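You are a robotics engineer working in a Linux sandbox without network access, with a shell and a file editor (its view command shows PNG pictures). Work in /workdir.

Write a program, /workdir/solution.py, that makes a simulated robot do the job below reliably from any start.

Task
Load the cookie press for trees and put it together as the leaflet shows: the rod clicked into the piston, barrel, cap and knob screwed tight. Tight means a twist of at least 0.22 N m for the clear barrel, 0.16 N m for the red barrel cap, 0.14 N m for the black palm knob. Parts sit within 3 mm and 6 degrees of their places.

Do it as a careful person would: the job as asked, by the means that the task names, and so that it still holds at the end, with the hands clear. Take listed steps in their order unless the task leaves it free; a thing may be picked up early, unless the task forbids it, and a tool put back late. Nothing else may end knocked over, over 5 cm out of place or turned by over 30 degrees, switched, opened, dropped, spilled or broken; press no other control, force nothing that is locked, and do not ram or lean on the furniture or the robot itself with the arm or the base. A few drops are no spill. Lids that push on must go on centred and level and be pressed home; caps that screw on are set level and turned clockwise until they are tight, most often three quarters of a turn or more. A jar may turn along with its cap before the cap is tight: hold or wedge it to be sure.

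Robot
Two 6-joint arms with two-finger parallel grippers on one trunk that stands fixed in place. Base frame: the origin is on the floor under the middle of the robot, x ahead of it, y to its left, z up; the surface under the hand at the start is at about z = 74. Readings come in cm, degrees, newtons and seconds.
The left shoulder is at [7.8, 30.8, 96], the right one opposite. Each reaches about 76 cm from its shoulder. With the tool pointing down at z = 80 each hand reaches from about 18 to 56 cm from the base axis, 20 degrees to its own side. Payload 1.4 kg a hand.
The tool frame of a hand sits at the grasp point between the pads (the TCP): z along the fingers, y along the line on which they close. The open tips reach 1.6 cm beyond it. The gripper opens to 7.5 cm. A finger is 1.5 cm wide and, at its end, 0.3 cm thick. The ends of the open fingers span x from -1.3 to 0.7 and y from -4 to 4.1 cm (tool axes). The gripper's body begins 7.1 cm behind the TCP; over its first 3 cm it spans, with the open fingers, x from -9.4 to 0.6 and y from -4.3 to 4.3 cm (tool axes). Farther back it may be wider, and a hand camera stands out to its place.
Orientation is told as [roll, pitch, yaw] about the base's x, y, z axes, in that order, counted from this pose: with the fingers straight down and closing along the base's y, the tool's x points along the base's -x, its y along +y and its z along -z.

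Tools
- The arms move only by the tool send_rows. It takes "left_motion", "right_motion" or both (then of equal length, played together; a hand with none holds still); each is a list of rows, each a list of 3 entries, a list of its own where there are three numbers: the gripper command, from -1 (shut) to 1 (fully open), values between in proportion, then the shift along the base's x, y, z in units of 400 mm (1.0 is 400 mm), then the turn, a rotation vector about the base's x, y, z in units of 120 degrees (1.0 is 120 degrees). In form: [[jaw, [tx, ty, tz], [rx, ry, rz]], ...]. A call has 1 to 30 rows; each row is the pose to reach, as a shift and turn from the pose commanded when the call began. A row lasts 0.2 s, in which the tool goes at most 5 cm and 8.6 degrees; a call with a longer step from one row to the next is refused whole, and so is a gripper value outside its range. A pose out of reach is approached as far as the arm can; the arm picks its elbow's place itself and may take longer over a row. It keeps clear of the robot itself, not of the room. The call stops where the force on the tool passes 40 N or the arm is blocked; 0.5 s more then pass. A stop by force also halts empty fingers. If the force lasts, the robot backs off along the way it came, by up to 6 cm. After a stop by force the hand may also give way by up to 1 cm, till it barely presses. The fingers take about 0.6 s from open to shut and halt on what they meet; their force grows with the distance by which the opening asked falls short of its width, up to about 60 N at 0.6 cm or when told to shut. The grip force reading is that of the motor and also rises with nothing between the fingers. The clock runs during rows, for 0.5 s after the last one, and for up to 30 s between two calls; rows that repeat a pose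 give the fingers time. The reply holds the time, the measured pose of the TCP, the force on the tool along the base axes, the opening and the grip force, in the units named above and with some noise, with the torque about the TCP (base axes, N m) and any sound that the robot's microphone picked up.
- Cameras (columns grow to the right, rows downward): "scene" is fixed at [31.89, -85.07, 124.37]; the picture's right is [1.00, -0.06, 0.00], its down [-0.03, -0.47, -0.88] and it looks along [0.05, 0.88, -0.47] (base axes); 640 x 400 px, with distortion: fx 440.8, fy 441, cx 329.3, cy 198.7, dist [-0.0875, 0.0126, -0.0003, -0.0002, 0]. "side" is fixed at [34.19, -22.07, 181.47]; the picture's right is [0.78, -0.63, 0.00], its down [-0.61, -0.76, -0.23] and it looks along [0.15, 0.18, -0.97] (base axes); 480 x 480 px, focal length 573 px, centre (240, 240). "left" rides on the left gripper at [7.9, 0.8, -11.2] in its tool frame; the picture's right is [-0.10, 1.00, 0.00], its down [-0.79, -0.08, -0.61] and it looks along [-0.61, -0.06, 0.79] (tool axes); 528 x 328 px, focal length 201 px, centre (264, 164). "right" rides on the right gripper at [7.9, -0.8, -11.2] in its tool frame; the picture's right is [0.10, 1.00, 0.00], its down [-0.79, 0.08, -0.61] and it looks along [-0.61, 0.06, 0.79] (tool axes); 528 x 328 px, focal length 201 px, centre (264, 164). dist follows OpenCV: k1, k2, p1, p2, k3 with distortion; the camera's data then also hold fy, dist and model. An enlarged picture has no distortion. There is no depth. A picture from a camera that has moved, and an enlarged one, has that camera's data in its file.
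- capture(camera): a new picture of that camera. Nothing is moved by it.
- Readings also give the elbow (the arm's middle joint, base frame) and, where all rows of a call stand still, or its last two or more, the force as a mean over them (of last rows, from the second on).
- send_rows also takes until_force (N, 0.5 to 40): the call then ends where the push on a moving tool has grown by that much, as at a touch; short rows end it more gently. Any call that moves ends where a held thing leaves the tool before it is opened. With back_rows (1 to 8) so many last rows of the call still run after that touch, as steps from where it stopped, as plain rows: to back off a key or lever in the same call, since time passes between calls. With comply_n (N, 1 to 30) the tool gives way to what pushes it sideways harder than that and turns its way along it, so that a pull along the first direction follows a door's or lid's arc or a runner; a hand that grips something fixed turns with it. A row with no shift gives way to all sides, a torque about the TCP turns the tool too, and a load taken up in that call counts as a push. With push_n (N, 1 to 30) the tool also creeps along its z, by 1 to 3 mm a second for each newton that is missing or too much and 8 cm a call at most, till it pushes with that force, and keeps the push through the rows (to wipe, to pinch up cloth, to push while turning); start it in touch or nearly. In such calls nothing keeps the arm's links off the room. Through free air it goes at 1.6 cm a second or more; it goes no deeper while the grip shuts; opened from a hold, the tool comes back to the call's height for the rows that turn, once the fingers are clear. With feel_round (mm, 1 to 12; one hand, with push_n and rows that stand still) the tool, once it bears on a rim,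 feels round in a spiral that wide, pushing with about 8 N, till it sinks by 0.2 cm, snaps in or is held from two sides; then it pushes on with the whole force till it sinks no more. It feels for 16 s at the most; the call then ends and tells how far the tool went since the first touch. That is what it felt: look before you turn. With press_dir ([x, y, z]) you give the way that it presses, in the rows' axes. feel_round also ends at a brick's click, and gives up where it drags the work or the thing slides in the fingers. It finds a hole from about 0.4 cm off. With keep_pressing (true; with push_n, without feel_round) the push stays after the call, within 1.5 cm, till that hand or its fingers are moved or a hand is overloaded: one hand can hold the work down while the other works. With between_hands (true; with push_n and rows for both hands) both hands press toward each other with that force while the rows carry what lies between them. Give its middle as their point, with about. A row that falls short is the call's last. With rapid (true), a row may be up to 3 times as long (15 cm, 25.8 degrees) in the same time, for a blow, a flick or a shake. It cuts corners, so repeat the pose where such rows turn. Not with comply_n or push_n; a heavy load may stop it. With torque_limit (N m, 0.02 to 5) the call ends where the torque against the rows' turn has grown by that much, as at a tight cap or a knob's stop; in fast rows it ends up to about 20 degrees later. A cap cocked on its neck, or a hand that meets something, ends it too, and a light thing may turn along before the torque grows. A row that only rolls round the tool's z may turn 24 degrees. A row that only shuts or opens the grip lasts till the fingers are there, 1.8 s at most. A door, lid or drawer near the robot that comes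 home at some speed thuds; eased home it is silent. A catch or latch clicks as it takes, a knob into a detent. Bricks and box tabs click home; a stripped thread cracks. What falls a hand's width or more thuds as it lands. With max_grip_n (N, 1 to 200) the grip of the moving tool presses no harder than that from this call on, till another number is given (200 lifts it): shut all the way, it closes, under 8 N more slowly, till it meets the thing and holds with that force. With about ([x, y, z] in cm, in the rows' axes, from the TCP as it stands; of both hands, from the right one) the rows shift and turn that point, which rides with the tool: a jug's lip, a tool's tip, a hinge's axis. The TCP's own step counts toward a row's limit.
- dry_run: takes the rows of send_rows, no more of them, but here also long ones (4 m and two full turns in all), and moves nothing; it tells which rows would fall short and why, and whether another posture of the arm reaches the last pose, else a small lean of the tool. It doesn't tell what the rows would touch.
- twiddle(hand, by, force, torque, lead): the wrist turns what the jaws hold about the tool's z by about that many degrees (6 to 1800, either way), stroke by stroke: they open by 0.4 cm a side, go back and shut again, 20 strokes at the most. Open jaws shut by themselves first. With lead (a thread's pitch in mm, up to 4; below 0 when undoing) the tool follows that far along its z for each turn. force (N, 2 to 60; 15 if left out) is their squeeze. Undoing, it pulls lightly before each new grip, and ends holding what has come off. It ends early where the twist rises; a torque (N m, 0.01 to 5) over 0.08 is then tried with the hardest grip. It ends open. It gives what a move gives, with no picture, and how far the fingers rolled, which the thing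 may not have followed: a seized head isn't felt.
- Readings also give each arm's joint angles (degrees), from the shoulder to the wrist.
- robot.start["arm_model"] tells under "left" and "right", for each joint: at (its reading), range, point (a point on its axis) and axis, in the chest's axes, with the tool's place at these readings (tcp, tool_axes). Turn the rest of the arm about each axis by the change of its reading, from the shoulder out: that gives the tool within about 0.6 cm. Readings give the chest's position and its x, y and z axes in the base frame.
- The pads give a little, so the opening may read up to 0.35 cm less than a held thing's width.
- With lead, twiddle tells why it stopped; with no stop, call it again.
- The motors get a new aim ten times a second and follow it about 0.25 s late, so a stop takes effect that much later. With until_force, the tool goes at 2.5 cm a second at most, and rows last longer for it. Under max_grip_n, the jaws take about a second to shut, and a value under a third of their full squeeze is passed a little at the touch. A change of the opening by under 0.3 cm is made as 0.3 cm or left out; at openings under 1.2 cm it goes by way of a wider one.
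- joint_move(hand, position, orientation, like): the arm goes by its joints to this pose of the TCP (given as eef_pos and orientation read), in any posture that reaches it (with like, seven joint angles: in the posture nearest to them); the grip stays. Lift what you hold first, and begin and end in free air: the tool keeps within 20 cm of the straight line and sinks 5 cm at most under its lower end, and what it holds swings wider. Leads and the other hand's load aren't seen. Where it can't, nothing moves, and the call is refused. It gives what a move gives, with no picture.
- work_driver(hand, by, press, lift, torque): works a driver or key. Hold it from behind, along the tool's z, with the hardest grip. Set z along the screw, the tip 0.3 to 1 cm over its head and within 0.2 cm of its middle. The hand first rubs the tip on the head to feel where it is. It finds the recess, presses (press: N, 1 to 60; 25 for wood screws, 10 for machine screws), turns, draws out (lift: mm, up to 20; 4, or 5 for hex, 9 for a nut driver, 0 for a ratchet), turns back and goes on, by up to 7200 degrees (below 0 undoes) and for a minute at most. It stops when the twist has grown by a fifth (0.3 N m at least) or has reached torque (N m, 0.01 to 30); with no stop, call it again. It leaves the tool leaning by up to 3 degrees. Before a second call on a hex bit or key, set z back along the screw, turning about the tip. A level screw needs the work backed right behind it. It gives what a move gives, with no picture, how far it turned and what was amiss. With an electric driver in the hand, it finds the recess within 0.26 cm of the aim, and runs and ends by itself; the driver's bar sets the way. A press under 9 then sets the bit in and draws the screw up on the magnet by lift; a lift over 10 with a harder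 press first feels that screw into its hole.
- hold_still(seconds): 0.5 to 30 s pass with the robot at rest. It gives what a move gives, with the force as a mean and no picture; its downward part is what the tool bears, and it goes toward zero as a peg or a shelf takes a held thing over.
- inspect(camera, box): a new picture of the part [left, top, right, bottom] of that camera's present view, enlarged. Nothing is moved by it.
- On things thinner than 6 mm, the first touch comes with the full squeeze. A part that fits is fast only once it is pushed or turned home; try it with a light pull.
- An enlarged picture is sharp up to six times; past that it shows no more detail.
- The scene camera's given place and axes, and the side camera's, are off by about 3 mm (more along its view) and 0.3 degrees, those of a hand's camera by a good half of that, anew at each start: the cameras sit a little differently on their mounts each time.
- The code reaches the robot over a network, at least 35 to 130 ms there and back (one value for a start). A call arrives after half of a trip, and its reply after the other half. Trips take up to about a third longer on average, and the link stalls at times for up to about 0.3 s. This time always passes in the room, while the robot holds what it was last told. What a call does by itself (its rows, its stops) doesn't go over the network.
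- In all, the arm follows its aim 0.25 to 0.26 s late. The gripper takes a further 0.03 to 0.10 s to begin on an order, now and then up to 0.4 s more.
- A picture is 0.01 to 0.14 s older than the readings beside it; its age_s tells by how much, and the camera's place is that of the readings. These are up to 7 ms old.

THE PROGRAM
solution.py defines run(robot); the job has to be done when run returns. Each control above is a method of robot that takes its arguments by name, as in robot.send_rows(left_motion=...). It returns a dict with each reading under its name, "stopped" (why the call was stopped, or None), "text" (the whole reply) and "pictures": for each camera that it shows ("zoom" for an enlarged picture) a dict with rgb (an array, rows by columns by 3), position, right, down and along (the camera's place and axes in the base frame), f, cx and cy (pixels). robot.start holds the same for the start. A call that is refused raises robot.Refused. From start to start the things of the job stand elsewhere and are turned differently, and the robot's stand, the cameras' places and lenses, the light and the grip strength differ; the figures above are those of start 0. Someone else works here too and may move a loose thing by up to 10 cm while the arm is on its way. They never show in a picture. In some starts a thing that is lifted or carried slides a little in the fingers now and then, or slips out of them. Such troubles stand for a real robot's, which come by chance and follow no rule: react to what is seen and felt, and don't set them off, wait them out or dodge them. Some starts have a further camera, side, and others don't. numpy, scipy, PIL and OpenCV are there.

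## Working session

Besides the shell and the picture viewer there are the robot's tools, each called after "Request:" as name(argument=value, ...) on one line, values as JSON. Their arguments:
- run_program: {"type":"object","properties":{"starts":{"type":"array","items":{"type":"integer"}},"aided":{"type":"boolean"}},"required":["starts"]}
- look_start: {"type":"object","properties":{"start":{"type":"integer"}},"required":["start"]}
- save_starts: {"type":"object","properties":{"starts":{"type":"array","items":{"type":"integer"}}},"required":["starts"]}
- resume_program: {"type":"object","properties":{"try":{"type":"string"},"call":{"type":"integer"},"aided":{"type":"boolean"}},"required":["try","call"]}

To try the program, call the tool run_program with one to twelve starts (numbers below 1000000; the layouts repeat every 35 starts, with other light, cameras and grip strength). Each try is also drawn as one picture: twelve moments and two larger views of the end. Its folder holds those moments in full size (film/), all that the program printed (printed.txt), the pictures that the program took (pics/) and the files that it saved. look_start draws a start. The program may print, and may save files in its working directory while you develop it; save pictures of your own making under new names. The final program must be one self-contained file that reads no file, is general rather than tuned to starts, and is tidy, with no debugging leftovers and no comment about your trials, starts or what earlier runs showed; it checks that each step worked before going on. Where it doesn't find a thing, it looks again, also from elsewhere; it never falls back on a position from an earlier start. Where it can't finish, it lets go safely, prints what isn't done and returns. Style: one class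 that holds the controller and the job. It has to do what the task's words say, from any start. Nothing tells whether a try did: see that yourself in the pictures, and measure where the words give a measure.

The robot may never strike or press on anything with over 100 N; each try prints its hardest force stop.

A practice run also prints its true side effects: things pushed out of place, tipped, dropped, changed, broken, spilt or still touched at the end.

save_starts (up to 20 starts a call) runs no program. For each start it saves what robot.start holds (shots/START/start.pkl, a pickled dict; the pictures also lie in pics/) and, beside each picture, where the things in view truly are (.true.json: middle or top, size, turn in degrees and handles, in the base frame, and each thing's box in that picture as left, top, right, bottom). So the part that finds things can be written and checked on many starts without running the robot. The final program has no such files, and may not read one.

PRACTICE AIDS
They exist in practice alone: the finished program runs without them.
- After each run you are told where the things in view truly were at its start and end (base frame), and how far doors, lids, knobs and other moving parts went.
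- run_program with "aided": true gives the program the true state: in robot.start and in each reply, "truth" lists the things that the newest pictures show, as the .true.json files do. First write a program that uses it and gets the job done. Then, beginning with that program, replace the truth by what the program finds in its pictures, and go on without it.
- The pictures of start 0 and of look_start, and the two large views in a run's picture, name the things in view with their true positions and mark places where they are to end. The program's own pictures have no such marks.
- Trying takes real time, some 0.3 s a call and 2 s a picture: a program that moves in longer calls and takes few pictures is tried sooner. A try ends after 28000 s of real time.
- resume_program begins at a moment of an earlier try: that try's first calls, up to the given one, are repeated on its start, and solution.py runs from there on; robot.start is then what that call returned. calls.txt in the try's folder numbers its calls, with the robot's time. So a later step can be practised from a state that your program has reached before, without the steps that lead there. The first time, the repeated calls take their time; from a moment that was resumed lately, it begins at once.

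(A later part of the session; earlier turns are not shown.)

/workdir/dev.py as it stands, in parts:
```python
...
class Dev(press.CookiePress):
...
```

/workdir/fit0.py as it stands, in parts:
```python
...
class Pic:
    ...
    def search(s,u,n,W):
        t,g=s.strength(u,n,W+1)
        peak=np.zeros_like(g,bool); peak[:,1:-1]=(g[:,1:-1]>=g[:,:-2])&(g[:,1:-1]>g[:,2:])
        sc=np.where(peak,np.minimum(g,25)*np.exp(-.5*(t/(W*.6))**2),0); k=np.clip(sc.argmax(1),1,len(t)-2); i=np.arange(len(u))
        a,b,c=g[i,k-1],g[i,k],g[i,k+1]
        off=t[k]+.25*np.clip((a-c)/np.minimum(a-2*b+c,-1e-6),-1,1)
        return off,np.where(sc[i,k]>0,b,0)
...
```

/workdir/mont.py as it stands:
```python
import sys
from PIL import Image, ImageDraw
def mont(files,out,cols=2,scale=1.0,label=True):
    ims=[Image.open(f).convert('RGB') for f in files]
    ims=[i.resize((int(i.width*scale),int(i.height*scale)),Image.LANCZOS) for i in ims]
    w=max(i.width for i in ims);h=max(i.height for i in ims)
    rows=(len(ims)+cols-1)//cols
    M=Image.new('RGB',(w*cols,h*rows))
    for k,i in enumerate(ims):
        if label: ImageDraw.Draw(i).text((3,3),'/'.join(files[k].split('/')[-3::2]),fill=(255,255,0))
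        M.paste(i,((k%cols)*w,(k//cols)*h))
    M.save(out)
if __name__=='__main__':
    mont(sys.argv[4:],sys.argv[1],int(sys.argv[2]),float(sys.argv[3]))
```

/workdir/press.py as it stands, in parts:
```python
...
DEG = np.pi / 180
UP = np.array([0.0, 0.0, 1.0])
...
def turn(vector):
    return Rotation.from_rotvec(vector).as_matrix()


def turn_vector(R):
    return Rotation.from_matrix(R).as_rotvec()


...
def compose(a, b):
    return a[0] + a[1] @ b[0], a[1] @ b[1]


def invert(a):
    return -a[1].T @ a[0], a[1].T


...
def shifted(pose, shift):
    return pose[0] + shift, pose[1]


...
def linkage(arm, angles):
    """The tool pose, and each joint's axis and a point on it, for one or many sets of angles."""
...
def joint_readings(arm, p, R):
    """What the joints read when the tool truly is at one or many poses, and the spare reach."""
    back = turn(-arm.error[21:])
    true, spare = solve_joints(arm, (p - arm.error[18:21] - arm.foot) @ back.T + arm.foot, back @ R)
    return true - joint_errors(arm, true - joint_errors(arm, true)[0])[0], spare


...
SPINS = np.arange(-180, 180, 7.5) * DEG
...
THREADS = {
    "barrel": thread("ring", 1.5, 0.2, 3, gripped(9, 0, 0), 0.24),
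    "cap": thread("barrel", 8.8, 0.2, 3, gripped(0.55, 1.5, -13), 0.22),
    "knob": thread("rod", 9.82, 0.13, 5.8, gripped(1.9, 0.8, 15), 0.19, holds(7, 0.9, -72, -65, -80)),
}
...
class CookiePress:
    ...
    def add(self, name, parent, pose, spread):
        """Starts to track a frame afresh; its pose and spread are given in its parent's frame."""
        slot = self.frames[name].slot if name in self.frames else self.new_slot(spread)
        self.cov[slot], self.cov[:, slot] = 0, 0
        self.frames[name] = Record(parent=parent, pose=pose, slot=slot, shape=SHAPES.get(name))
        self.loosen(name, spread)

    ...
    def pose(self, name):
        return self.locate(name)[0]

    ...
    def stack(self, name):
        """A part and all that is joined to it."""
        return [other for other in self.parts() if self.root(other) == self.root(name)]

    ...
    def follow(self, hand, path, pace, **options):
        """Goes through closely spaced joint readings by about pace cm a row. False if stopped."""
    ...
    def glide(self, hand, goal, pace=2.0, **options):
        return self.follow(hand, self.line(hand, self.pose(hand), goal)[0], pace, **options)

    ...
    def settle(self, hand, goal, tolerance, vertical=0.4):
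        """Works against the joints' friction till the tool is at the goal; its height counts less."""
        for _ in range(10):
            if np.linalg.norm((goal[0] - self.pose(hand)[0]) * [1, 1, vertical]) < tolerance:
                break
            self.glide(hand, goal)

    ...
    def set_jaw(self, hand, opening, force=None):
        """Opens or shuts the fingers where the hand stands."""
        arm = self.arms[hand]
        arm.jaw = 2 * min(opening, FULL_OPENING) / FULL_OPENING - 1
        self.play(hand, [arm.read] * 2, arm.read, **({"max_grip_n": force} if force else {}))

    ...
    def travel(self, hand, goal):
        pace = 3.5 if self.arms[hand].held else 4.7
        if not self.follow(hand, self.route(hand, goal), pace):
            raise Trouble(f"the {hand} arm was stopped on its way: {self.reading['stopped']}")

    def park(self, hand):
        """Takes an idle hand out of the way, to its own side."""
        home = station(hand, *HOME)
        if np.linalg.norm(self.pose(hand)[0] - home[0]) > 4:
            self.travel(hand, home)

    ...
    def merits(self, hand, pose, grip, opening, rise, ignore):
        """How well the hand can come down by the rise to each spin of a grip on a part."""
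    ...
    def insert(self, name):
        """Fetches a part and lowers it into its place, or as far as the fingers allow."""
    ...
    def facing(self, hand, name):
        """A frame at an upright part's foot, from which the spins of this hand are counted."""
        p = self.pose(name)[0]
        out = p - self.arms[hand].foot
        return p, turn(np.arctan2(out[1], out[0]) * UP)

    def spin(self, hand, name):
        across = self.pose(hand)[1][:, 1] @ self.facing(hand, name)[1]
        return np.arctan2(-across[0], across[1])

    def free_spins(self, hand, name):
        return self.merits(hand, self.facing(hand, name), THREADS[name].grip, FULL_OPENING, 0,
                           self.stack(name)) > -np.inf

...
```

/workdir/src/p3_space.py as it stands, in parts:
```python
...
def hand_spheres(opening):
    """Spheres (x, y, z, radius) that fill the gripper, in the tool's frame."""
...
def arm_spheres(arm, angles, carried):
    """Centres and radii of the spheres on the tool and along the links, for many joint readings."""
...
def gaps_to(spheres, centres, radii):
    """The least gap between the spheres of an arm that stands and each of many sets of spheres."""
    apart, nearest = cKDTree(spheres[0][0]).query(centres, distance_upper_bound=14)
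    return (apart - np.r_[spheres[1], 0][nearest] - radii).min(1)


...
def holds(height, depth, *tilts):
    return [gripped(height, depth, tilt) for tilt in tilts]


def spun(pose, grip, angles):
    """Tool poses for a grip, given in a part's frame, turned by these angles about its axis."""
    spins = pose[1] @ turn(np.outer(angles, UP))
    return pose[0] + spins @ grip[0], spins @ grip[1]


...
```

```bash
cd /workdir; ls runs/026_start14/pics | head -5; ls runs/026_start14/pics | wc -l; ls runs/026_start14/pics | grep json | sed -n '200,203p'; cat runs/026_start14/pics/$(ls runs/026_start14/pics | grep json | grep -v true | sed -n '200p') | cut -c1-600; ./lg runs/026_start9 549 170 | sed -n '42,64p'; cat ex.py | head -30
```

```text
000_left.json
000_left.png
000_right.json
000_right.png
000_scene.json
830
548_zoom.json
549_zoom.json
550_zoom.json
551_zoom.json
{"position": [36.94, 9.83, 100.69], "right": [-0.9267, 0.3688, -0.0728], "down": [0.323, 0.6821, -0.6561], "along": [-0.1924, -0.6315, -0.7511], "f": 1000.9, "cx": 244.1, "cy": 94.4, "age_s": 0.047}
  @368 right cap sup 0.83 sur 1 m0.7 sh0.8 cap c[34.38  2.17 96.65] tilt 0.3 true [34.5, 2.2, 96.6] tilt 1 yaw -127.0
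  @369 scene rod sup 0.85 sur 0 m1.0 sh0.8 rod c[34.29  1.95 89.35] tilt 0.2 true [34.5, 2.2, 89.4] tilt 0 yaw -52.0
#370 t488 send r n2 j-1.00 d[-0.06 -0.2  -0.3 ]  p [34.44, 2.16, 97.16] F [1.2, 1.1, 0.3] T [-0.04, -0.01, 0.01] w 5.88 g 36.8  
#371 t489 send r n2 j-1.00 d[0.02 0.14 0.33]  p [34.43, 2.18, 97.31] F [3.0, 4.8, 1.0] T [-0.07, -0.01, -0.04] w 5.88 g 36.7  
#372 t490 send r n2 j-1.00 d[0.03 0.12 0.18]  p [34.52, 2.36, 97.64] F [2.2, 4.9, 1.1] T [-0.02, -0.04, -0.03] w 5.88 g 36.7  
#373 t491 send r n2 j-1.00 d[-0.06 -0.06 -0.15]  p [34.31, 2.39, 97.46] F [0.6, 0.7, 0.6] T [-0.01, 0.05, 0.0] w 5.88 g 36.9  
#374 t492 send r n2 j-1.00 d[ 0.15 -0.09  0.03]  p [34.39, 2.28, 97.39] F [1.3, 1.4, 0.7] T [0.03, 0.0, -0.01] w 5.88 g 37.3  
#375 t493 send r n2 j-1.00 d[0.07 0.02 0.1 ]  p [34.39, 2.21, 97.47] F [-0.4, -0.6, -1.2] T [0.01, 0.04, 0.02] w 5.88 g 37.3  
#376 t494 send r n2 j-1.00 d[0.07 0.09 0.02]  p [34.46, 2.26, 97.53] F [0.0, -1.2, -0.4] T [0.0, -0.02, 0.02] w 5.88 g 37.0  
#377 t496 send r n5 j-1.00 d[-0.    0.05 -1.5 ]  p [34.55, 2.45, 96.5] F [-0.4, -0.1, 0.7] T [-0.01, 0.02, 0.03] w 5.88 g 37.2  
#378 t498 send r n5 j-1.00 d[-0.1  -0.13 -1.5 ]  p [34.53, 2.34, 94.8] F [0.1, -1.0, -0.3] T [-0.01, 0.02, -0.01] w 5.88 g 37.5  
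#379 t499 send r n5 j-1.00 d[-0.08 -0.   -1.5 ]  p [34.43, 2.41, 93.38] F [-0.9, 1.4, 0.3] T [-0.02, 0.03, -0.02] w 5.88 g 37.0  
#380 t501 send r n5 j-1.00 d[ 0.01 -0.06 -1.5 ]  p [34.41, 2.36, 91.98] F [0.6, 0.2, 0.8] T [0.01, -0.01, 0.01] w 5.88 g 36.9  
#381 t503 send r n5 j-1.00 d[ 0.03  0.   -1.5 ]  p [34.48, 2.35, 90.57] F [0.3, -0.7, -0.2] T [-0.04, 0.01, 0.03] w 5.88 g 36.9  
#382 t504 send r n5 j-1.00 d[-0.05  0.03 -1.5 ]  p [34.37, 2.41, 89.02] F [0.8, 1.9, 0.6] T [-0.03, 0.03, 0.01] w 5.88 g 37.0  
#383 t506 send r n5 j-1.00 d[ 0.05 -0.02 -1.5 ]  p [34.44, 2.42, 87.53] F [-1.4, -0.1, 0.9] T [0.02, 0.02, -0.01] w 5.88 g 36.6  
#384 t507 send r n3 j-1.00 d[-0.02 -0.03 -0.49]  p [34.47, 2.38, 87.13] F [-0.6, -0.7, 1.9] T [-0.12, 0.11, -0.01] w 5.88 g 36.6  
#385 t509 send r n4 j-1.00 d[-1.61 -0.78 -2.05]  p [34.32, 2.41, 87.06] F [0.5, 1.4, 6.0] T [-0.15, 0.07, -0.06] w 5.88 g 36.4  
#386 t510 send r n3 j-1.00 d[1.42 0.93 2.33]  p [34.38, 2.48, 87.14] F [-0.5, -2.5, -1.5] T [0.0, -0.11, 0.02] w 5.88 g 37.0  
#387 t511 send r n2 j1.00 d[0. 0. 0.]  p [34.37, 2.4, 87.05] F [0.0, 1.3, -0.4] T [0.02, -0.02, 0.01] w 7.49 g 0.0  
REGRIP cap right -60
#388 t512 send r n2 j1.00 d[0. 0. 0.]  p [34.37, 2.4, 87.05] F [0.1, 1.2, 0.3] T [-0.02, 0.0, -0.02] w 7.49 g 0.1  
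  @389 right cap sup 0.79 sur 2 m0.7 sh0.9 cap c[34.39  2.16 86.04] tilt 0.3 true [34.5, 2.2, 86.0] tilt 0 yaw -126.0
from dev import *
class Ex(Dev):
    def hold(s,hand,name,opening=0,force=60):
        s.set_jaw(hand,opening,force)
        s.attach(name,hand); s.arms[hand].held=name; s.loosen(name,[.1,.15,.1,2*DEG,2*DEG,2*DEG])
    def let_go(s,hand,opening):
        name=s.arms[hand].held; s.attach(name,None); s.arms[hand].held=None; s.set_jaw(hand,opening)
        s.loosen(name,[.15,.15,.15,2*DEG,2*DEG,2*DEG])
    def put(s,name,pose,spread=(.1,.1,.05,.01,.01,.01)): s.add(name,None,pose,spread)
    def aim(s,hand,target):
        p,R=s.pose(s.arms[hand].held); pose=turned(s.pose(hand),p,swing(R[:,2],UP)); return shifted(pose,target-p)
    def rel(s,name):
        p,R=s.frames[name].pose; s.log('   in hand',name,p,'axis',R[:,2])
    def warm(s):
        for cam in HANDS:
            v=s.snap(cam)
            for name in ('disc','heart','cap','coaster','piston','dough','collar','knob','ring','barrel'): s.measure(v,name)
    def shot(s,c,half=(70,44),cam='scene'):
        v=s.frames[cam+' camera'].view; v.pose=s.pose(cam+' camera'); u=project(v,np.array(c,float))
        return s.snap(cam,[int(x) for x in np.r_[np.maximum(u-half,0),np.minimum(u+half,v.size)]])
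    def park(s,h):
        sg=1 if h=='left' else -1
        s.travel(h,(np.array([26,sg*38,100.]),tool(sg*20)))
    def take(s,name,holds,opening,force,rise=5,hands=HANDS,ignore=(),flip=False):
        best=(-np.inf,)
        p,R=s.pose(name); poses=[(p,R)]+([(p+R[:,2]*SHAPES[name].height,R@np.diag([1,-1,-1.]))] if flip else [])
        for h in hands:
          for pose in poses:
            for k,hd in enumerate(holds):
                m,g=s.stance(h,pose,hd,hand_spheres(opening),rise,(name,)+tuple(ignore))
```

```bash
cd /workdir; cat > solution.py <<'E'
import sys; sys.path.insert(0,'/workdir')
from dev import *
import json
def campose(run,n):
    import glob
    j=json.load(open(glob.glob('/workdir/runs/%s/pics/%03d_zoom.json'%(run,n))[0])); return np.array(j['position']),turn(turn_vector(np.stack([j['right'],j['down'],j['along']],1)))
def run(robot):
    s=Dev(robot); L=s.log
    def txt(r): return [l for l in r['text'].split('\n') if not l.startswith(('left_','right_','chest','time_s','truth'))]
    def dry(hand,path,n=30):
        arm=s.arms[hand]; c=linkage(arm,path[np.linspace(0,len(path)-1,n+1).astype(int)]); rows=[[1.0,((p-c.p[0])/40).tolist(),(turn_vector(R@c.R[0].T)/(120*DEG)).tolist()] for p,R in zip(c.p[1:],c.R[1:])]
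        r=robot.dry_run(**{hand+'_motion':rows}); L('DRY',{k:v for k,v in r.items() if k!='text'},r['text'])
    hand='right'; arm=s.arms[hand]
    s.park('left'); s.park('right')
    c=np.array([34.4,2.2,86.0]); s.add('cap',None,(c-UP,np.eye(3)),[.1]*6); s.frames['cap'].shape=None
    at=lambda spins: spun(s.facing(hand,'cap'),THREADS['cap'].grip,np.array(spins)*DEG)
    p,R=at([100]); s.travel(hand,(p[0]+3*UP,R[0])); s.glide(hand,(p[0],R[0])); L('spin',s.spin(hand,'cap')/DEG,arm.angles/DEG,arm.limits.T/DEG, s.reading['right_joint angles'])
    path=joint_readings(arm,*at(np.linspace(100,-75,36)))
    L(np.c_[path[0][::3]/DEG,path[1][::3]]); dry(hand,path[0],25)
    s.robot.verbose=True
    s.follow(hand,path[0],3); L('spin',s.spin(hand,'cap')/DEG,arm.angles/DEG,s.reading['right_joint angles'],s.reading['text'])
    L(robot.start['arm_model'][hand])
E
echo ok
```

```text
ok
```

Request:
run_program(starts=[9])

```text
start 9: the program ran to its end; ended at 15 s after 7 calls; force stops 0; side effects: none; picture: runs/027_start9/film.png
truly, at the start (base frame, cm): foot ring middle [35.1, 4.6, 75.3], turned -171.0 degrees; green tree disc middle [44.0, 21.0, 76.3], turned -90.0 degrees; dough log middle [70.0, 20.9, 77.8], turned -11.0 degrees; white piston middle [38.4, -10.1, 75.1], turned 49.0 degrees; orange stop collar middle [52.3, -22.9, 75.2], turned 105.0 degrees; clear barrel middle [56.0, -4.7, 76.6], turned -80.0 degrees; steel rod middle [60.0, -22.0, 80.1], turned -90.0 degrees; red barrel cap middle [60.2, -35.8, 75.0], turned -54.0 degrees; black palm knob middle [42.9, -52.1, 75.4], turned 81.0 degrees; pink heart disc middle [44.0, 12.5, 76.3], turned -90.0 degrees; yellow star disc middle [44.0, 29.5, 76.3], turned -90.0 degrees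; white coaster middle [59.0, 25.0, 74.3], turned -90.0 degrees
truly, at the end (base frame, cm): foot ring middle [35.1, 4.6, 75.3], turned -171.0 degrees; green tree disc middle [44.0, 21.0, 76.3], turned -90.0 degrees; dough log middle [70.0, 20.9, 77.8], turned -11.0 degrees; white piston middle [38.4, -10.1, 75.1], turned 49.0 degrees; orange stop collar middle [52.3, -22.9, 75.2], turned 105.0 degrees; clear barrel middle [56.0, -4.7, 76.6], turned -80.0 degrees; steel rod middle [60.0, -22.0, 80.1], turned -90.0 degrees; red barrel cap middle [60.2, -35.8, 75.0], turned -54.0 degrees; black palm knob middle [42.9, -52.1, 75.4], turned 81.0 degrees; pink heart disc middle [44.0, 12.5, 76.3], turned -90.0 degrees; yellow star disc middle [44.0, 29.5, 76.3], turned -90.0 degrees; white coaster middle [59.0, 25.0, 74.3], turned -90.0 degrees
```

```bash
cd /workdir; cat runs/027_start9/log.txt | cut -c1-1500
```

```text
#1 t3 send l n10 j1.00 d[-0.91 34.86  9.99]  p [26.41, 37.95, 106.43] F [1.5, 0.1, 3.5] T [0.02, 0.02, 0.08] w 7.49 g 0.1  
#2 t4 send r n5 j1.00 d[ -4.1  -12.89   7.34]  p [26.09, -38.42, 106.22] F [0.6, 0.5, 0.2] T [-0.02, -0.01, -0.04] w 7.49 g 0.0  
#3 t10 send r n23 j1.00 d[  8.19  41.02 -15.56]  p [34.33, 2.87, 90.81] F [-0.3, -0.5, 0.7] T [-0.02, 0.05, -0.01] w 7.49 g 0.0  
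#4 t11 send r n4 j1.00 d[-0.03 -0.22 -3.15]  p [34.36, 2.69, 87.66] F [0.9, 0.6, 0.3] T [-0.03, 0.0, 0.0] w 7.49 g 0.1  
spin 100.08162524612767 [ 59.76  37.18  68.38  73.52 -13.02 -88.88] [[-148.01  -87.99  -11.76  -74.25  -88.   -118.01]
 [ 172.99  118.01  161.24  101.75   88.    117.99]] [59.8, 37.2, 0.0, 82.2, 59.7, 103.1, -88.9]
[[ 59.83  37.15  68.47  73.59 -13.11 -88.73   9.05]
 [ 59.4   43.18  58.13  81.22 -12.6  -73.79   6.59]
 [ 58.33  49.57  46.78  89.14 -11.36 -59.61   4.32]
 [ 56.76  56.38  34.23  97.32  -9.52 -46.09   2.34]
 [ 54.81  64.2   19.3  106.34  -7.24 -33.1    0.76]
 [ 52.59  74.19  -0.41 117.38  -4.66 -20.51  -0.36]
 [ 50.21  74.39  -0.41 117.89  -1.89  -8.17  -0.97]
 [ 47.77  74.42  -0.41 117.96   0.95   4.07  -1.06]
 [ 45.36  74.28  -0.41 117.6    3.75  16.36  -0.62]
 [ 43.08  67.55  12.72 110.07   6.41  28.86   0.34]
 [ 41.02  58.79  29.7  100.15   8.8   41.7    1.77]
 [ 39.31  51.77  42.78  91.81  10.8   55.03   3.63]]
DRY {'stopped': None, 'right hand would fall short': 'row 9, 10, 11, 12, 13, 14, 15, 16, 17, 18, 19, 20, 21 (row 9: joint 4 at its end (1 is at the shoulder); short by 0.2 cm and 5.0 degrees; another posture of the arm reaches the last pose)', 'pictures': {}} right hand would fall short: row 9, 10, 11, 12, 13, 14, 15, 16, 17, 18, 19, 20, 21 (row 9: joint 4 at its end (1 is at the shoulder); short by 0.2 cm and 5.0 degrees; another posture of the arm reaches the last pose)
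#5 t14 send r n23 j1.00 d[ 0.6  -0.36  0.05]  p [34.56, 2.7, 87.72] F [2.0, 4.3, 0.3] T [-0.03, 0.04, -0.01] w 7.49 g 0.0  
    TEXT []
#6 t15 send r n2 j1.00 d[-0.   -0.04 -0.01]  p [34.52, 2.52, 87.64] F [4.4, 6.2, 1.7] T [-0.03, 0.02, 0.0] w 7.49 g 0.0  
    TEXT []
spin 42.95842860010431 [ 55.16  60.43  26.61 101.82  -7.9  -35.65] [55.2, 60.3, 0.0, 40.7, 87.9, 97.9, -35.7] time_s: 14.7
left_eef_pos: [26.4, 37.95, 106.41]
left_orientation: [0.3, -21.1, 10.2]
left_contact_force: [1.3, -0.3, 0.2]
left_wrist_torque: [0.01, -0.01, 0.04]
left_gripper_width: 7.49
left_grasp_force: 0.1
left_joint angles: [-22.1, -17.8, 0.0, 99.9, 77.1, 86.0, -11.2]
left_elbow: [0.4, 27.7, 121.09]
right_eef_pos: [34.52, 2.52, 87.64]
right_orientation: [-1.2, 11.8, 91.3]
right_contact_force: [4.4, 6.2, 1.7]
right_wrist_torque: [-0.03, 0.02, 0.0]
right_gripper_width: 7.49
right_grasp_force: 0.0
right_joint angles: [55.2, 60.3, 0.0, 40.7, 87.9, 97.9, -35.7]
right_elbow: [20.22, -9.5, 109.1]
right hand out of reach, approached as far as the arm can: row 1 (row 1: joint 4 at its end (1 is at the shoulder); short by 0.2 cm and 3.0 degrees)
right joints allow a turn about the tool's z of: [0.0, -80.0]
chest position: [-0.0, -0.0, 96.0]
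chest axes: [[1.0, 0.0, 0.0], [0.0, 1.0, 0.0], [0.0, 0.0, 1.0]]
{'at': [9.34, 4.24, 0.0, 98.01, 77.86, 89.75, 9.39], 'range': [[-148.0, 173.0], [-88.0, 118.0], [0.0, 0.0], [2.0, 175.0], [-88.0, 88.0], [2.0, 178.0], [-118.0, 118.0]], 'point': [[6.0, -30.0, -4.09], [7.97, -29.67, 0.0], [7.97, -29.67, 0.0], [9.9, -29.36, 26.33], [34.78, -25.27, 26.99], [38.66, -24.63, 19.58], [34.76, -25.26, 16.06]], 'axis': [[0.0, 0.0, 1.0], [-0.1623, 0.9867, 0.0], [0.0, 0.0, 0.0], [-0.1623, 0.9867, 0.0], [-0.1623, 0.9867, 0.0], [-0.9867, -0.1623, 0.0019], [-0.0026, 0.004, -1.0]], 'slides': [False, False, False, False, False, False, False], 'tcp': [30.32, -25.2, 2.97], 'tool_axes': [[-1.0, 0.0009, 0.0026], [0.0009, 1.0, 0.004], [-0.0026, 0.004, -1.0]]}
```

```bash
cd /workdir; cat > solution.py <<'E'
import sys; sys.path.insert(0,'/workdir')
from dev import *
import re
def run(robot):
    s=Dev(robot); L=s.log; data=[]
    def dry(hand,poses):
        arm=s.arms[hand]; rd=[linkage(arm,joint_readings(arm,p,R)[0]) for p,R in poses]
        rows=[[float(arm.jaw),((c.p-arm.read[0])/40).tolist(),(turn_vector(c.R@arm.read[1].T)/(120*DEG)).tolist()] for c in rd]
        try: return robot.dry_run(**{hand+'_motion':rows})['text']
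        except robot.Refused as e: return 'REF '+str(e)
    s.park('left'); s.park('right')
    site={14:(32.6,-1.7),8:(26.5,3.6),5:(29,-6),1:(30,0)}[int(os.getcwd().split('start')[-1])]
    s.add('rod',None,(np.array([*site,83.9]),np.eye(3)),[.1]*6); s.add('knob',None,(np.array([*site,94.5]),np.eye(3)),[.1]*6)
    hand,helper='right','left'; screw=THREADS['knob']; s.set_jaw(hand,6); s.set_jaw(helper,0)
    free=s.free_spins(hand,'knob'); pose=s.facing(helper,'rod'); A=s.arms
    p,R=spun(s.facing(hand,'knob'),screw.grip,SPINS); ang=joint_readings(A[hand],p,R)[0]
    turning=arm_spheres(A[hand],ang,hand_spheres(6))
    for hold in screw.steadying+holds(7,.9,-90,-55):
        merit=np.minimum(*(s.merits(helper,pose,invert(shifted(hold,b*UP)),4,0,['rod','knob']) for b in (0,5)))
        ok=np.flatnonzero(merit>-np.inf)
        for k in ok[[0,len(ok)//2,-1]] if len(ok) else []:
            goal=compose((pose[0],pose[1]@turn(SPINS[k]*UP)),invert(hold))
            try: s.park(hand); s.travel(helper,shifted(goal,-5*goal[1][:,2])); s.glide(helper,goal); s.settle(helper,goal,.2)
            except Trouble as e: L(e); continue
            gaps=gaps_to(arm_spheres(A[helper],A[helper].angles[None],hand_spheres(1.1)),*turning)
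            out=''
            for j in np.flatnonzero(free)[::2]:
                t=dry(hand,[(p[j]+np.array([0,-12,8]),R[j]),(p[j]+5*UP,R[j]),(p[j],R[j])]); bad='short' in t and re.search(r'short: row[^(]*3',t)
                data.append((A[helper].angles.copy(),ang[j],bool(bad),t,gaps[j])); out+=' %.0f:%.1f%s'%(SPINS[j]/DEG,gaps[j],'X' if bad else '')
                if bad and len([d for d in data if d[2]])%12==1: L('   ',t)
            L('HELP',A[helper].angles/DEG,out)
            s.glide(helper,shifted(goal,-5*goal[1][:,2]))
    pickle.dump((data,A),open('data.pkl','wb'))
E
echo ok
```

```text
ok
```

Request:
run_program(starts=[14,8])

```text
start 14: the program ran to its end; ended at 95 s after 217 calls; force stops 0; side effects: none; picture: runs/028_start14/film.png
truly, at the start (base frame, cm): foot ring middle [39.3, -13.5, 75.3], turned 17.0 degrees; green tree disc middle [39.5, 20.9, 76.3], turned -91.0 degrees; dough log middle [62.4, 27.4, 76.1], turned -73.0 degrees; white piston middle [37.9, -35.5, 75.1], turned -35.0 degrees; orange stop collar middle [49.2, -24.4, 75.2], turned 64.0 degrees; clear barrel middle [51.4, -3.4, 76.6], turned 164.0 degrees; steel rod middle [55.0, -22.0, 80.1], turned -90.0 degrees; red barrel cap middle [58.6, -38.3, 75.0], turned 90.0 degrees; black palm knob middle [59.5, -30.6, 75.4], turned 55.0 degrees; pink heart disc middle [39.0, 12.5, 76.3], turned -90.0 degrees; yellow star disc middle [39.0, 29.5, 76.3], turned -90.0 degrees; white coaster middle [51.8, 24.8, 74.3], turned -61.0 degrees
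truly, at the end (base frame, cm): foot ring middle [39.3, -13.5, 75.3], turned 17.0 degrees; green tree disc middle [39.5, 20.9, 76.3], turned -91.0 degrees; dough log middle [62.4, 27.4, 76.1], turned -73.0 degrees; white piston middle [37.9, -35.5, 75.1], turned -35.0 degrees; orange stop collar middle [49.2, -24.4, 75.2], turned 64.0 degrees; clear barrel middle [51.4, -3.4, 76.6], turned 164.0 degrees; steel rod middle [55.0, -22.0, 80.1], turned -90.0 degrees; red barrel cap middle [58.6, -38.3, 75.0], turned 90.0 degrees; black palm knob middle [59.5, -30.6, 75.4], turned 55.0 degrees; pink heart disc middle [39.0, 12.5, 76.3], turned -90.0 degrees; yellow star disc middle [39.0, 29.5, 76.3], turned -90.0 degrees; white coaster middle [51.8, 24.8, 74.3], turned -61.0 degrees

start 8: the program ran to its end; ended at 74 s after 214 calls; force stops 0; side effects: none; picture: runs/028_start8/film.png
truly, at the start (base frame, cm): foot ring middle [56.2, -2.9, 75.3], turned 136.0 degrees; green tree disc middle [33.6, 20.5, 76.3], turned -91.0 degrees; dough log middle [42.6, 2.9, 77.8], turned 46.0 degrees; white piston middle [30.8, -6.4, 75.1], turned -166.0 degrees; orange stop collar middle [24.9, -9.8, 75.2], turned -95.0 degrees; clear barrel middle [52.6, 10.0, 76.6], turned 148.0 degrees; steel rod middle [50.0, -22.0, 80.1], turned -90.0 degrees; red barrel cap middle [43.6, -6.8, 75.0], turned -3.0 degrees; black palm knob middle [38.3, -14.7, 75.4], turned 167.0 degrees; pink heart disc middle [34.0, 12.5, 76.3], turned -90.0 degrees; yellow star disc middle [34.0, 29.5, 76.3], turned -90.0 degrees; white coaster middle [49.0, 25.0, 74.3], turned -90.0 degrees
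truly, at the end (base frame, cm): foot ring middle [56.2, -2.9, 75.3], turned 136.0 degrees; green tree disc middle [33.6, 20.5, 76.3], turned -91.0 degrees; dough log middle [42.6, 2.9, 77.8], turned 46.0 degrees; white piston middle [30.8, -6.4, 75.1], turned -166.0 degrees; orange stop collar middle [24.9, -9.8, 75.2], turned -95.0 degrees; clear barrel middle [52.6, 10.0, 76.6], turned 148.0 degrees; steel rod middle [50.0, -22.0, 80.1], turned -90.0 degrees; red barrel cap middle [43.6, -6.8, 75.0], turned -3.0 degrees; black palm knob middle [38.3, -14.7, 75.4], turned 167.0 degrees; pink heart disc middle [34.0, 12.5, 76.3], turned -90.0 degrees; yellow star disc middle [34.0, 29.5, 76.3], turned -90.0 degrees; white coaster middle [49.0, 25.0, 74.3], turned -90.0 degrees
```

```bash
cd /workdir; grep -v "^#" runs/028_start14/log.txt | cut -c1-330; grep -v "^#" runs/028_start8/log.txt | cut -c1-330 | head -12
```

```text
HELP [-24.31  42.76  85.78  60.48 -72.08 -79.95]  -98:2.5 -82:2.6 -68:2.6 -52:1.7 -38:0.4 -22:-0.7 -7:-0.6 7:0.8 22:0.8 38:-0.6 52:-0.7 68:0.4 82:1.7 98:2.5
HELP [ -24.3    33.65  101.91   30.21  -71.87 -103.67]  -98:2.6 -82:2.5 -68:2.7 -52:2.3 -38:1.2 -22:-0.4 -7:-0.7 7:-0.2 22:1.1 38:-0.0 52:-0.8 68:-0.5 82:1.0 98:2.2
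HELP [ -24.3    34.07  101.47   31.14  -72.04 -102.84]  -98:2.6 -82:2.5 -68:2.8 -52:2.3 -38:1.2 -22:-0.3 -7:-0.7 7:-0.2 22:1.2 38:-0.0 52:-0.8 68:-0.5 82:1.0 98:2.2
HELP [-25.02  46.19  72.98  80.29 -63.49 -67.8 ]  -98:0.8 -82:1.2 -68:0.7 -52:-0.2 -38:-1.6 -22:-2.0 -7:-1.3 7:-0.7 22:-1.1 38:-2.1 52:-1.8 68:-0.3 82:0.6 98:1.2
HELP [-24.53  38.6   86.53  60.41 -64.99 -83.02]  -98:0.9 -82:1.0 -68:1.1 -52:0.4 -38:-0.8 -22:-2.3 -7:-2.2 7:-0.7 22:-0.6 38:-2.1 52:-2.3 68:-0.9 82:0.3 98:1.0
HELP [ -24.75   30.86  100.     37.91  -64.91 -101.18]  -98:0.8 -82:0.8 -68:1.2 -52:0.7 -38:-0.1 -22:-1.5 -7:-2.0 7:-1.4 22:-0.7 38:-1.1 52:-2.2 68:-1.8 82:-0.3 98:0.6
HELP [ -24.28   37.5   105.79   12.93  -79.48 -112.9 ]  -98:3.5 -82:3.6 -68:3.6 -52:3.5 -38:3.0 -22:1.8 -7:1.5 7:1.9 22:3.3 38:2.0 52:1.4 68:1.7 82:2.9 98:3.5
HELP [ -24.22   37.31  105.39   14.41  -79.76 -112.  ]  -98:3.3 -82:3.3 -68:3.4 -52:3.3 -38:3.0 -22:1.7 -7:1.5 7:1.9 22:3.3 38:2.0 52:1.4 68:1.6 82:2.9 98:3.3
HELP [ -24.37   37.26  105.52   13.5   -79.42 -112.54]  -98:3.3 -82:3.4 -68:3.4 -52:3.3 -38:2.9 -22:1.6 -7:1.3 7:1.7 22:3.2 38:1.8 52:1.3 68:1.5 82:2.7 98:3.3
HELP [-73.53  22.27 107.24  30.61  53.41 113.58]  -98:-1.5 -82:-0.7 -68:0.3 -52:-0.2 -38:-0.2 -22:0.2 -7:-0.6 7:-1.4 22:-1.4 38:-1.4 52:-1.1 68:-1.6 82:-2.4 98:-2.4
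HELP [-26.11  40.81  75.04  75.46 -54.42 -75.21]  -98:-1.6 -82:-1.3 -68:-1.3 -52:-2.0 -38:-2.1 -22:-2.1 -7:-2.0 7:-2.0 22:-1.9 38:-2.1 52:-2.1 68:-2.1 82:-1.3 98:-1.3
HELP [ -26.59   20.93  107.53   30.18  -53.27 -113.99]  -98:-1.2 -82:-1.3 -68:-1.2 -52:-1.2 -38:-1.7 -22:-2.0 -7:-1.9 7:-1.9 22:-1.9 38:-1.8 52:-1.8 68:-1.8 82:-2.0 98:-2.0
HELP [-20.    36.4  100.53  70.62 -70.06 -61.15]  -98:2.7 -82:2.7 -68:1.9 -52:0.6 -38:-0.6 -22:-0.5 -7:0.8 7:1.0 22:-0.4 38:-0.6 52:0.4 68:1.8 82:2.6 98:2.7
HELP [-19.73  27.12 113.88  45.92 -72.38 -82.21]  -98:2.5 -82:2.7 -68:2.3 -52:1.3 -38:-0.3 -22:-0.7 -7:-0.3 7:1.1 22:0.1 38:-0.8 52:-0.6 68:0.9 82:2.1 98:2.6
HELP [ -19.51   19.99  127.14   16.38  -71.75 -106.45]  -98:2.6 -82:2.7 -68:2.6 -52:1.9 -38:0.6 -22:-0.6 -7:-0.6 7:0.7 22:1.0 38:-0.5 52:-0.7 68:0.3 82:1.7 98:2.6
HELP [-21.52  37.29  92.2   80.96 -60.77 -55.81]  -98:1.2 -82:0.8 -68:-0.1 -52:-1.6 -38:-2.0 -22:-1.4 -7:-0.6 7:-1.1 22:-2.3 38:-1.9 52:-0.3 68:0.6 82:1.2 98:0.9
HELP [-20.31  22.68 114.18  46.7  -65.35 -85.81]  -98:0.8 -82:1.1 -68:0.7 -52:-0.1 -38:-1.5 -22:-2.0 -7:-1.5 7:-0.7 22:-1.0 38:-2.3 52:-2.0 68:-0.4 82:0.5 98:1.1
HELP [ -20.1    15.9   124.71   26.68  -64.96 -103.2 ]  -98:1.0 -82:1.1 -68:1.2 -52:0.5 -38:-0.6 -22:-2.1 -7:-2.1 7:-0.8 22:-0.7 38:-1.9 52:-2.2 68:-0.8 82:0.3 98:1.1
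HELP [-19.52  34.44 111.04  50.77 -80.33 -72.94]  -98:3.3 -82:3.4 -68:3.3 -52:3.1 -38:1.8 -22:1.5 -7:1.9 7:3.2 22:2.1 38:1.5 52:1.7 68:2.8 82:3.3 98:3.3
HELP [-19.54  33.73 112.17  47.72 -80.23 -75.72]  -98:3.4 -82:3.5 -68:3.3 -52:3.1 -38:1.8 -22:1.5 -7:1.8 7:3.2 22:2.1 38:1.4 52:1.6 68:2.8 82:3.3 98:3.4
HELP [-19.3   34.42 111.68  48.61 -79.86 -75.09]  -98:3.7 -82:3.7 -68:3.6 -52:3.2 -38:1.9 -22:1.6 -7:2.0 7:3.4 22:2.2 38:1.6 52:1.8 68:3.0 82:3.6 98:3.7
HELP [-24.08  35.3   85.82  85.05 -49.69 -56.56]  -98:-1.4 -82:-1.8 -68:-2.2 -52:-2.2 -38:-1.7 -22:-1.9 -7:-1.9 7:-1.8 22:-2.2 38:-2.2 52:-1.9 68:-1.4 82:-1.5 98:-1.7
HELP [-22.08  23.11 103.97  62.91 -54.69 -77.12]  -98:-1.5 -82:-1.3 -68:-1.7 -52:-2.1 -38:-2.1 -22:-1.7 -7:-2.0 7:-2.0 22:-1.9 38:-2.1 52:-2.0 68:-1.9 82:-1.3 98:-1.3
HELP [ -22.3    10.54  122.55   35.17  -54.66 -103.6 ]  -98:-1.6 -82:-1.6 -68:-1.4 -52:-1.6 -38:-2.3 -22:-2.3 -7:-1.8 7:-2.0 22:-2.0 38:-1.9 52:-2.3 68:-2.2 82:-1.8 98:-1.3
```

```bash
cd /workdir; python - <<'E'
import pickle,collections,re
from dev import *
for k in (14,8):
    data,A=pickle.load(open('runs/028_start%d/data.pkl'%k,'rb'))
    c=collections.Counter(re.sub(r'[\d.]+ (cm|degrees)','N',d[3]) for d in data)
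    for t,n in c.most_common(8): print(k,n,t[:300])
E
```

```text
14 108 every row is in reach
14 48 right hand would fall short: row 1, 2 (row 1: joint 4 at its end (1 is at the shoulder); short by N and N; another posture of the arm reaches the last pose)
14 12 right hand would fall short: row 2 (row 2: joint 4 at its end (1 is at the shoulder); short by N and N; another posture of the arm reaches the last pose)
8 108 every row is in reach
8 36 right hand would fall short: row 1, 2 (row 1: joint 4 at its end (1 is at the shoulder); short by N and N; another posture of the arm reaches the last pose)
8 12 right hand would fall short: row 2 (row 2: joint 4 at its end (1 is at the shoulder); short by N and N; another posture of the arm reaches the last pose)
8 12 right hand would fall short: row 1 (row 1: joint 4 at its end (1 is at the shoulder); short by N and N; another posture of the arm reaches the last pose)
```

```bash
cd /workdir; ./lg runs/026_start2 1 165 | awk '/STEP 3/{f=1} f' | sed -n '22,75p'
```

```text
  @85 left  piston sup 0.91 sur 1 m1.0 sh0.5 piston c[ 34.28 -23.62  75.11] tilt 0.1 true [34.2, -23.7, 75.1] tilt 0 yaw 160.0
  @85 left  rod sup 0.61 sur 6 m1.0 sh0.5 rod c[ 50.11 -27.    80.07] tilt 0.1 true [50.0, -27.0, 80.1] tilt 0 yaw -90.0
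  @85 left  dough sup 0.73 sur 0 m1.0 sh0.5 dough c[ 56.61 -14.27  77.77] tilt 0.1 true [56.4, -14.3, 77.8] tilt 0 yaw 121.0
  @85 left  ring sup 0.78 sur 7 m1.0 sh0.4 ring c[29.19 -9.15 75.3 ] tilt 0.4 true [29.0, -9.2, 75.3] tilt 0 yaw 149.0
  @85 left  heart sup 0.95 sur 0 m1.0 sh0.3 heart c[34.17  7.64 76.34] tilt 0.3 true [34.0, 7.5, 76.3] tilt 0 yaw -90.0
  @86 left  barrel sup 0.78 sur 1 m0.2 sh1.0 barrel c[39.54  0.74 76.58] tilt 89.9 true [39.4, 0.6, 76.6] tilt 90 yaw -14.0
  @87 scene barrel sup 0.84 sur 5 m0.9 sh1.0 barrel c[39.58  0.69 76.56] tilt 89.9 true [39.4, 0.6, 76.6] tilt 90 yaw -14.0
#88 t103 send l n4 j0.88 d[ 0.09  0.66 -4.95]  p [37.45, 2.46, 77.24] F [-0.8, 0.0, 0.7] T [0.02, 0.04, 0.0] w 7.0 g 0.2  
  @89 left  barrel sup 0.73 sur 2 m0.3 sh1.0 barrel c[39.58  0.69 76.56] tilt 89.9 true [39.4, 0.6, 76.6] tilt 90 yaw -14.0
#90 t104 send l n4 j0.88 d[-0.13  0.06 -1.16]  p [37.27, 2.54, 75.98] F [-0.3, 0.0, -0.3] T [0.02, 0.03, -0.03] w 7.0 g 0.0  
#91 t106 send l n2 j-1.00 d[0. 0. 0.] {'max_grip_n': 35} p [37.23, 2.65, 75.86] F [-0.2, 0.4, 1.9] T [0.01, 0.06, 0.02] w 5.0 g 32.9  
#92 t108 send l n5 j-1.00 d[ 0.02 -0.    5.01]  p [36.86, 3.04, 80.14] F [-0.3, 0.9, -2.8] T [-0.03, 0.02, -0.02] w 5.0 g 32.8  
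  @93 left  barrel sup 0.82 sur 1 m0.0 sh1.0 barrel c[39.13  1.18 80.73] tilt 88.9 true [39.1, 1.2, 80.7] tilt 91 yaw 60.0
#94 t113 send l n21 j-1.00 d[ -7.61 -11.57   7.25]  p [29.61, -8.96, 87.88] F [1.3, -0.2, 0.4] T [0.02, -0.01, -0.04] w 5.0 g 33.0  
  @95 left  barrel sup 0.71 sur 10 m0.5 sh1.0 barrel c[29.88 -9.24 84.48] tilt 2.4 true [29.1, -9.6, 84.5] tilt 179 yaw 58.0
  @96 left  ring sup 0.54 sur 5 m1.0 sh0.6 ring c[29.24 -9.13 75.31] tilt 0.4 true [29.0, -9.2, 75.3] tilt 0 yaw 149.0
#97 t114 send l n3 j-1.00 d[-0.2   0.21 -1.99]  p [29.41, -8.66, 85.6] F [5.4, -3.5, -2.1] T [0.07, -0.02, 0.0] w 5.0 g 33.3  
  @98 left  barrel sup 0.62 sur 25 m0.5 sh1.0 REJECT barrel c[29.09 -9.09 82.11] tilt 0.3 true [28.6, -9.4, 82.1] tilt 177 yaw 58.0
  @99 left  barrel sup 0.77 sur 2 m0.6 sh1.0 barrel c[29.06 -9.05 82.09] tilt 0.6 true [28.6, -9.4, 82.1] tilt 177 yaw 58.0
  @100 left  ring sup 0.52 sur 0 m1.0 sh0.7 ring c[29.24 -9.13 75.31] tilt 0.4 true [29.0, -9.2, 75.3] tilt 0 yaw 149.0
#101 t116 send l n2 j-1.00 d[ 0.2  -0.07  0.03]  p [29.58, -8.68, 85.6] F [2.4, -0.8, -2.1] T [0.07, -0.01, -0.08] w 5.0 g 33.9  
#102 t117 send l n2 j-1.00 d[-0.14  0.03 -0.17]  p [29.51, -8.64, 85.42] F [-0.4, -1.0, -0.9] T [0.01, -0.02, -0.03] w 5.0 g 32.4  
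  @103 left  barrel sup 0.76 sur 3 m0.5 sh1.0 barrel c[29.25 -9.04 82.03] tilt 0.2 true [28.8, -9.4, 82.0] tilt 177 yaw 58.0
  @104 left  ring sup 0.56 sur 0 m1.0 sh0.7 ring c[29.23 -9.14 75.31] tilt 0.4 true [29.0, -9.2, 75.3] tilt 0 yaw 149.0
#105 t119 send l n2 j-1.00 d[-0.02 -0.08  0.03]  p [29.48, -8.62, 85.44] F [-4.4, 1.7, -0.8] T [0.05, -0.06, -0.03] w 5.0 g 32.8  
#106 t120 send l n2 j-1.00 d[-0.08 -0.05 -0.08]  p [29.39, -8.67, 85.33] F [-1.3, 1.0, -0.3] T [-0.01, 0.0, -0.02] w 5.0 g 32.7  
#107 t121 send l n4 j-1.00 d[ 0.   -0.01 -0.92]  p [29.46, -8.77, 84.95] F [-1.9, 0.2, 1.1] T [0.07, -0.01, 0.0] w 5.0 g 33.0  
#108 t122 send l n3 j-1.00 d[-0.07  0.09 -0.55]  p [29.43, -8.8, 84.93] F [-0.1, 0.2, 1.6] T [0.13, -0.01, -0.05] w 5.0 g 32.8  
#109 t123 send l n3 j-1.00 d[-0.05  0.12 -0.53]  p [29.35, -8.85, 84.9] F [-0.6, 0.9, 1.8] T [-0.02, -0.05, -0.01] w 5.0 g 32.8  
#110 t125 send l n3 j-1.00 d[ 0.03  0.17 -0.51]  p [29.36, -8.86, 84.85] F [-4.3, 3.2, 3.9] T [-0.04, -0.12, 0.02] w 5.0 g 33.0  
#111 t126 send l n3 j-1.00 d[ 0.01  0.18 -0.47]  p [29.36, -8.87, 84.82] F [1.7, 0.6, 6.2] T [0.12, -0.06, -0.03] w 5.0 g 32.8  
WIGGLE barrel h 2.54
#112 t127 send l n3 j-1.00 d[-0.   -0.57  1.95]  p [29.33, -8.92, 84.9] F [-1.9, 1.8, 0.3] T [-0.03, -0.01, -0.01] w 5.0 g 32.9  
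#113 t129 send l n4 j-1.00 d[-0.03  0.77 -2.16]  p [29.39, -8.87, 84.77] F [1.3, -0.1, 4.7] T [0.02, -0.09, -0.02] w 5.0 g 33.0  
#114 t131 send l n9 j-1.00 d[0. 0. 0.]  p [29.39, -8.89, 84.81] F [4.3, -1.1, 4.0] T [-0.04, -0.04, -0.02] w 5.0 g 32.8  
#115 t136 send l n20 j-1.00 d[0. 0. 0.]  p [29.41, -8.84, 84.78] F [1.0, -1.0, 4.6] T [0.01, -0.03, -0.04] w 5.0 g 33.1  
#116 t142 send l n29 j-1.00 d[0. 0. 0.]  p [29.54, -8.89, 84.77] F [1.8, -0.4, 5.0] T [-0.01, 0.03, 0.01] w 5.0 g 32.9  
#117 t143 send l n3 j-1.00 d[ 0.21 -0.79  2.11]  p [29.58, -8.92, 84.95] F [4.2, -1.6, 0.2] T [0.1, -0.05, 0.0] w 5.0 g 32.8  
WIGGLED False h 2.67
#118 t144 send l n3 j-1.00 d[-0.22  0.27  1.43]  p [29.35, -8.56, 85.67] F [1.5, -1.2, -1.0] T [-0.07, -0.02, 0.0] w 5.0 g 33.1  
  @119 left  barrel sup 0.72 sur 3 m0.5 sh1.0 barrel c[29.32 -8.92 82.37] tilt 0.6 true [28.9, -9.2, 82.3] tilt 177 yaw 58.0
  @120 left  ring sup 0.52 sur 11 m1.0 sh0.8 REJECT ring c[29.23 -9.14 75.31] tilt 0.4 true [28.9, -9.6, 75.3] tilt 0 yaw 149.0
  @121 left  ring sup 0.67 sur 1 m1.0 sh0.8 ring c[29.05 -9.53 75.3 ] tilt 0.6 true [28.9, -9.6, 75.3] tilt 0 yaw 149.0
#122 t146 send l n2 j-1.00 d[-0.07 -0.57 -0.23]  p [29.38, -9.06, 85.84] F [-1.4, 1.2, -0.2] T [0.0, 0.0, 0.0] w 5.0 g 33.2  
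#123 t147 send l n2 j-1.00 d[-0.22  0.02 -0.48]  p [29.19, -9.06, 85.3] F [3.1, -1.7, -1.0] T [0.06, -0.03, -0.05] w 5.0 g 32.7  
  @124 left  barrel sup 0.66 sur 2 m0.5 sh1.0 barrel c[29.01 -9.47 81.94] tilt 0.4 true [28.6, -9.8, 81.9] tilt 177 yaw 58.0
  @125 left  ring sup 0.54 sur 1 m1.0 sh0.7 ring c[29.08 -9.55 75.3 ] tilt 0.7 true [28.9, -9.6, 75.3] tilt 0 yaw 149.0
#126 t148 send l n2 j-1.00 d[ 0.13 -0.08  0.14]  p [29.17, -9.11, 85.27] F [-2.8, 3.4, 0.2] T [-0.02, -0.02, -0.01] w 5.0 g 32.8  
#127 t150 send l n4 j-1.00 d[ 0.06  0.02 -0.91]  p [29.25, -9.11, 84.95] F [-0.3, 0.0, 1.3] T [0.12, 0.0, -0.02] w 5.0 g 32.8  
#128 t151 send l n3 j-1.00 d[-0.03  0.02 -0.59]  p [29.25, -9.25, 84.89] F [-4.1, 4.3, 3.5] T [0.15, -0.03, -0.02] w 5.0 g 32.4  
#129 t152 send l n3 j-1.00 d[-0.03  0.17 -0.54]  p [29.21, -9.27, 84.88] F [1.9, 0.0, 2.6] T [0.12, 0.04, -0.03] w 5.0 g 32.8  
#130 t154 send l n3 j-1.00 d[ 0.    0.19 -0.55]  p [29.19, -9.26, 84.83] F [1.7, -0.2, 4.7] T [0.07, 0.11, -0.05] w 5.0 g 33.5  
WIGGLE barrel h 2.61
#131 t155 send l n3 j-1.00 d[ 0.03 -0.41  1.78]  p [29.18, -9.29, 84.9] F [-0.6, 0.9, 0.5] T [0.04, 0.02, -0.01] w 5.0 g 32.6  
```

```bash
cd /workdir; ls runs/026_start2/ov | sed -n '95,125p' | tr '\n' ' '; python mont.py v/m.png 3 1 runs/026_start2/ov/{093,095,099,103}_barrel.png runs/026_start2/ov/{100,104}_ring.png
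```

```text
070_ring.png 072_disc.png 073_ring.png 075_disc.png 076_ring.png 080_ring.png 081_disc.png 082_barrel.png 082_cap.png 082_coaster.png 082_collar.png 082_dough.png 082_holder.png 082_knob.png 082_leaflet.png 082_piston.png 082_ring.png 082_rod.png 085_barrel.png 085_cap.png 085_coaster.png 085_collar.png 085_dough.png 085_heart.png 085_holder.png 085_piston.png 085_ring.png 085_rod.png 086_barrel.png 087_barrel.png 089_barrel.png 
```

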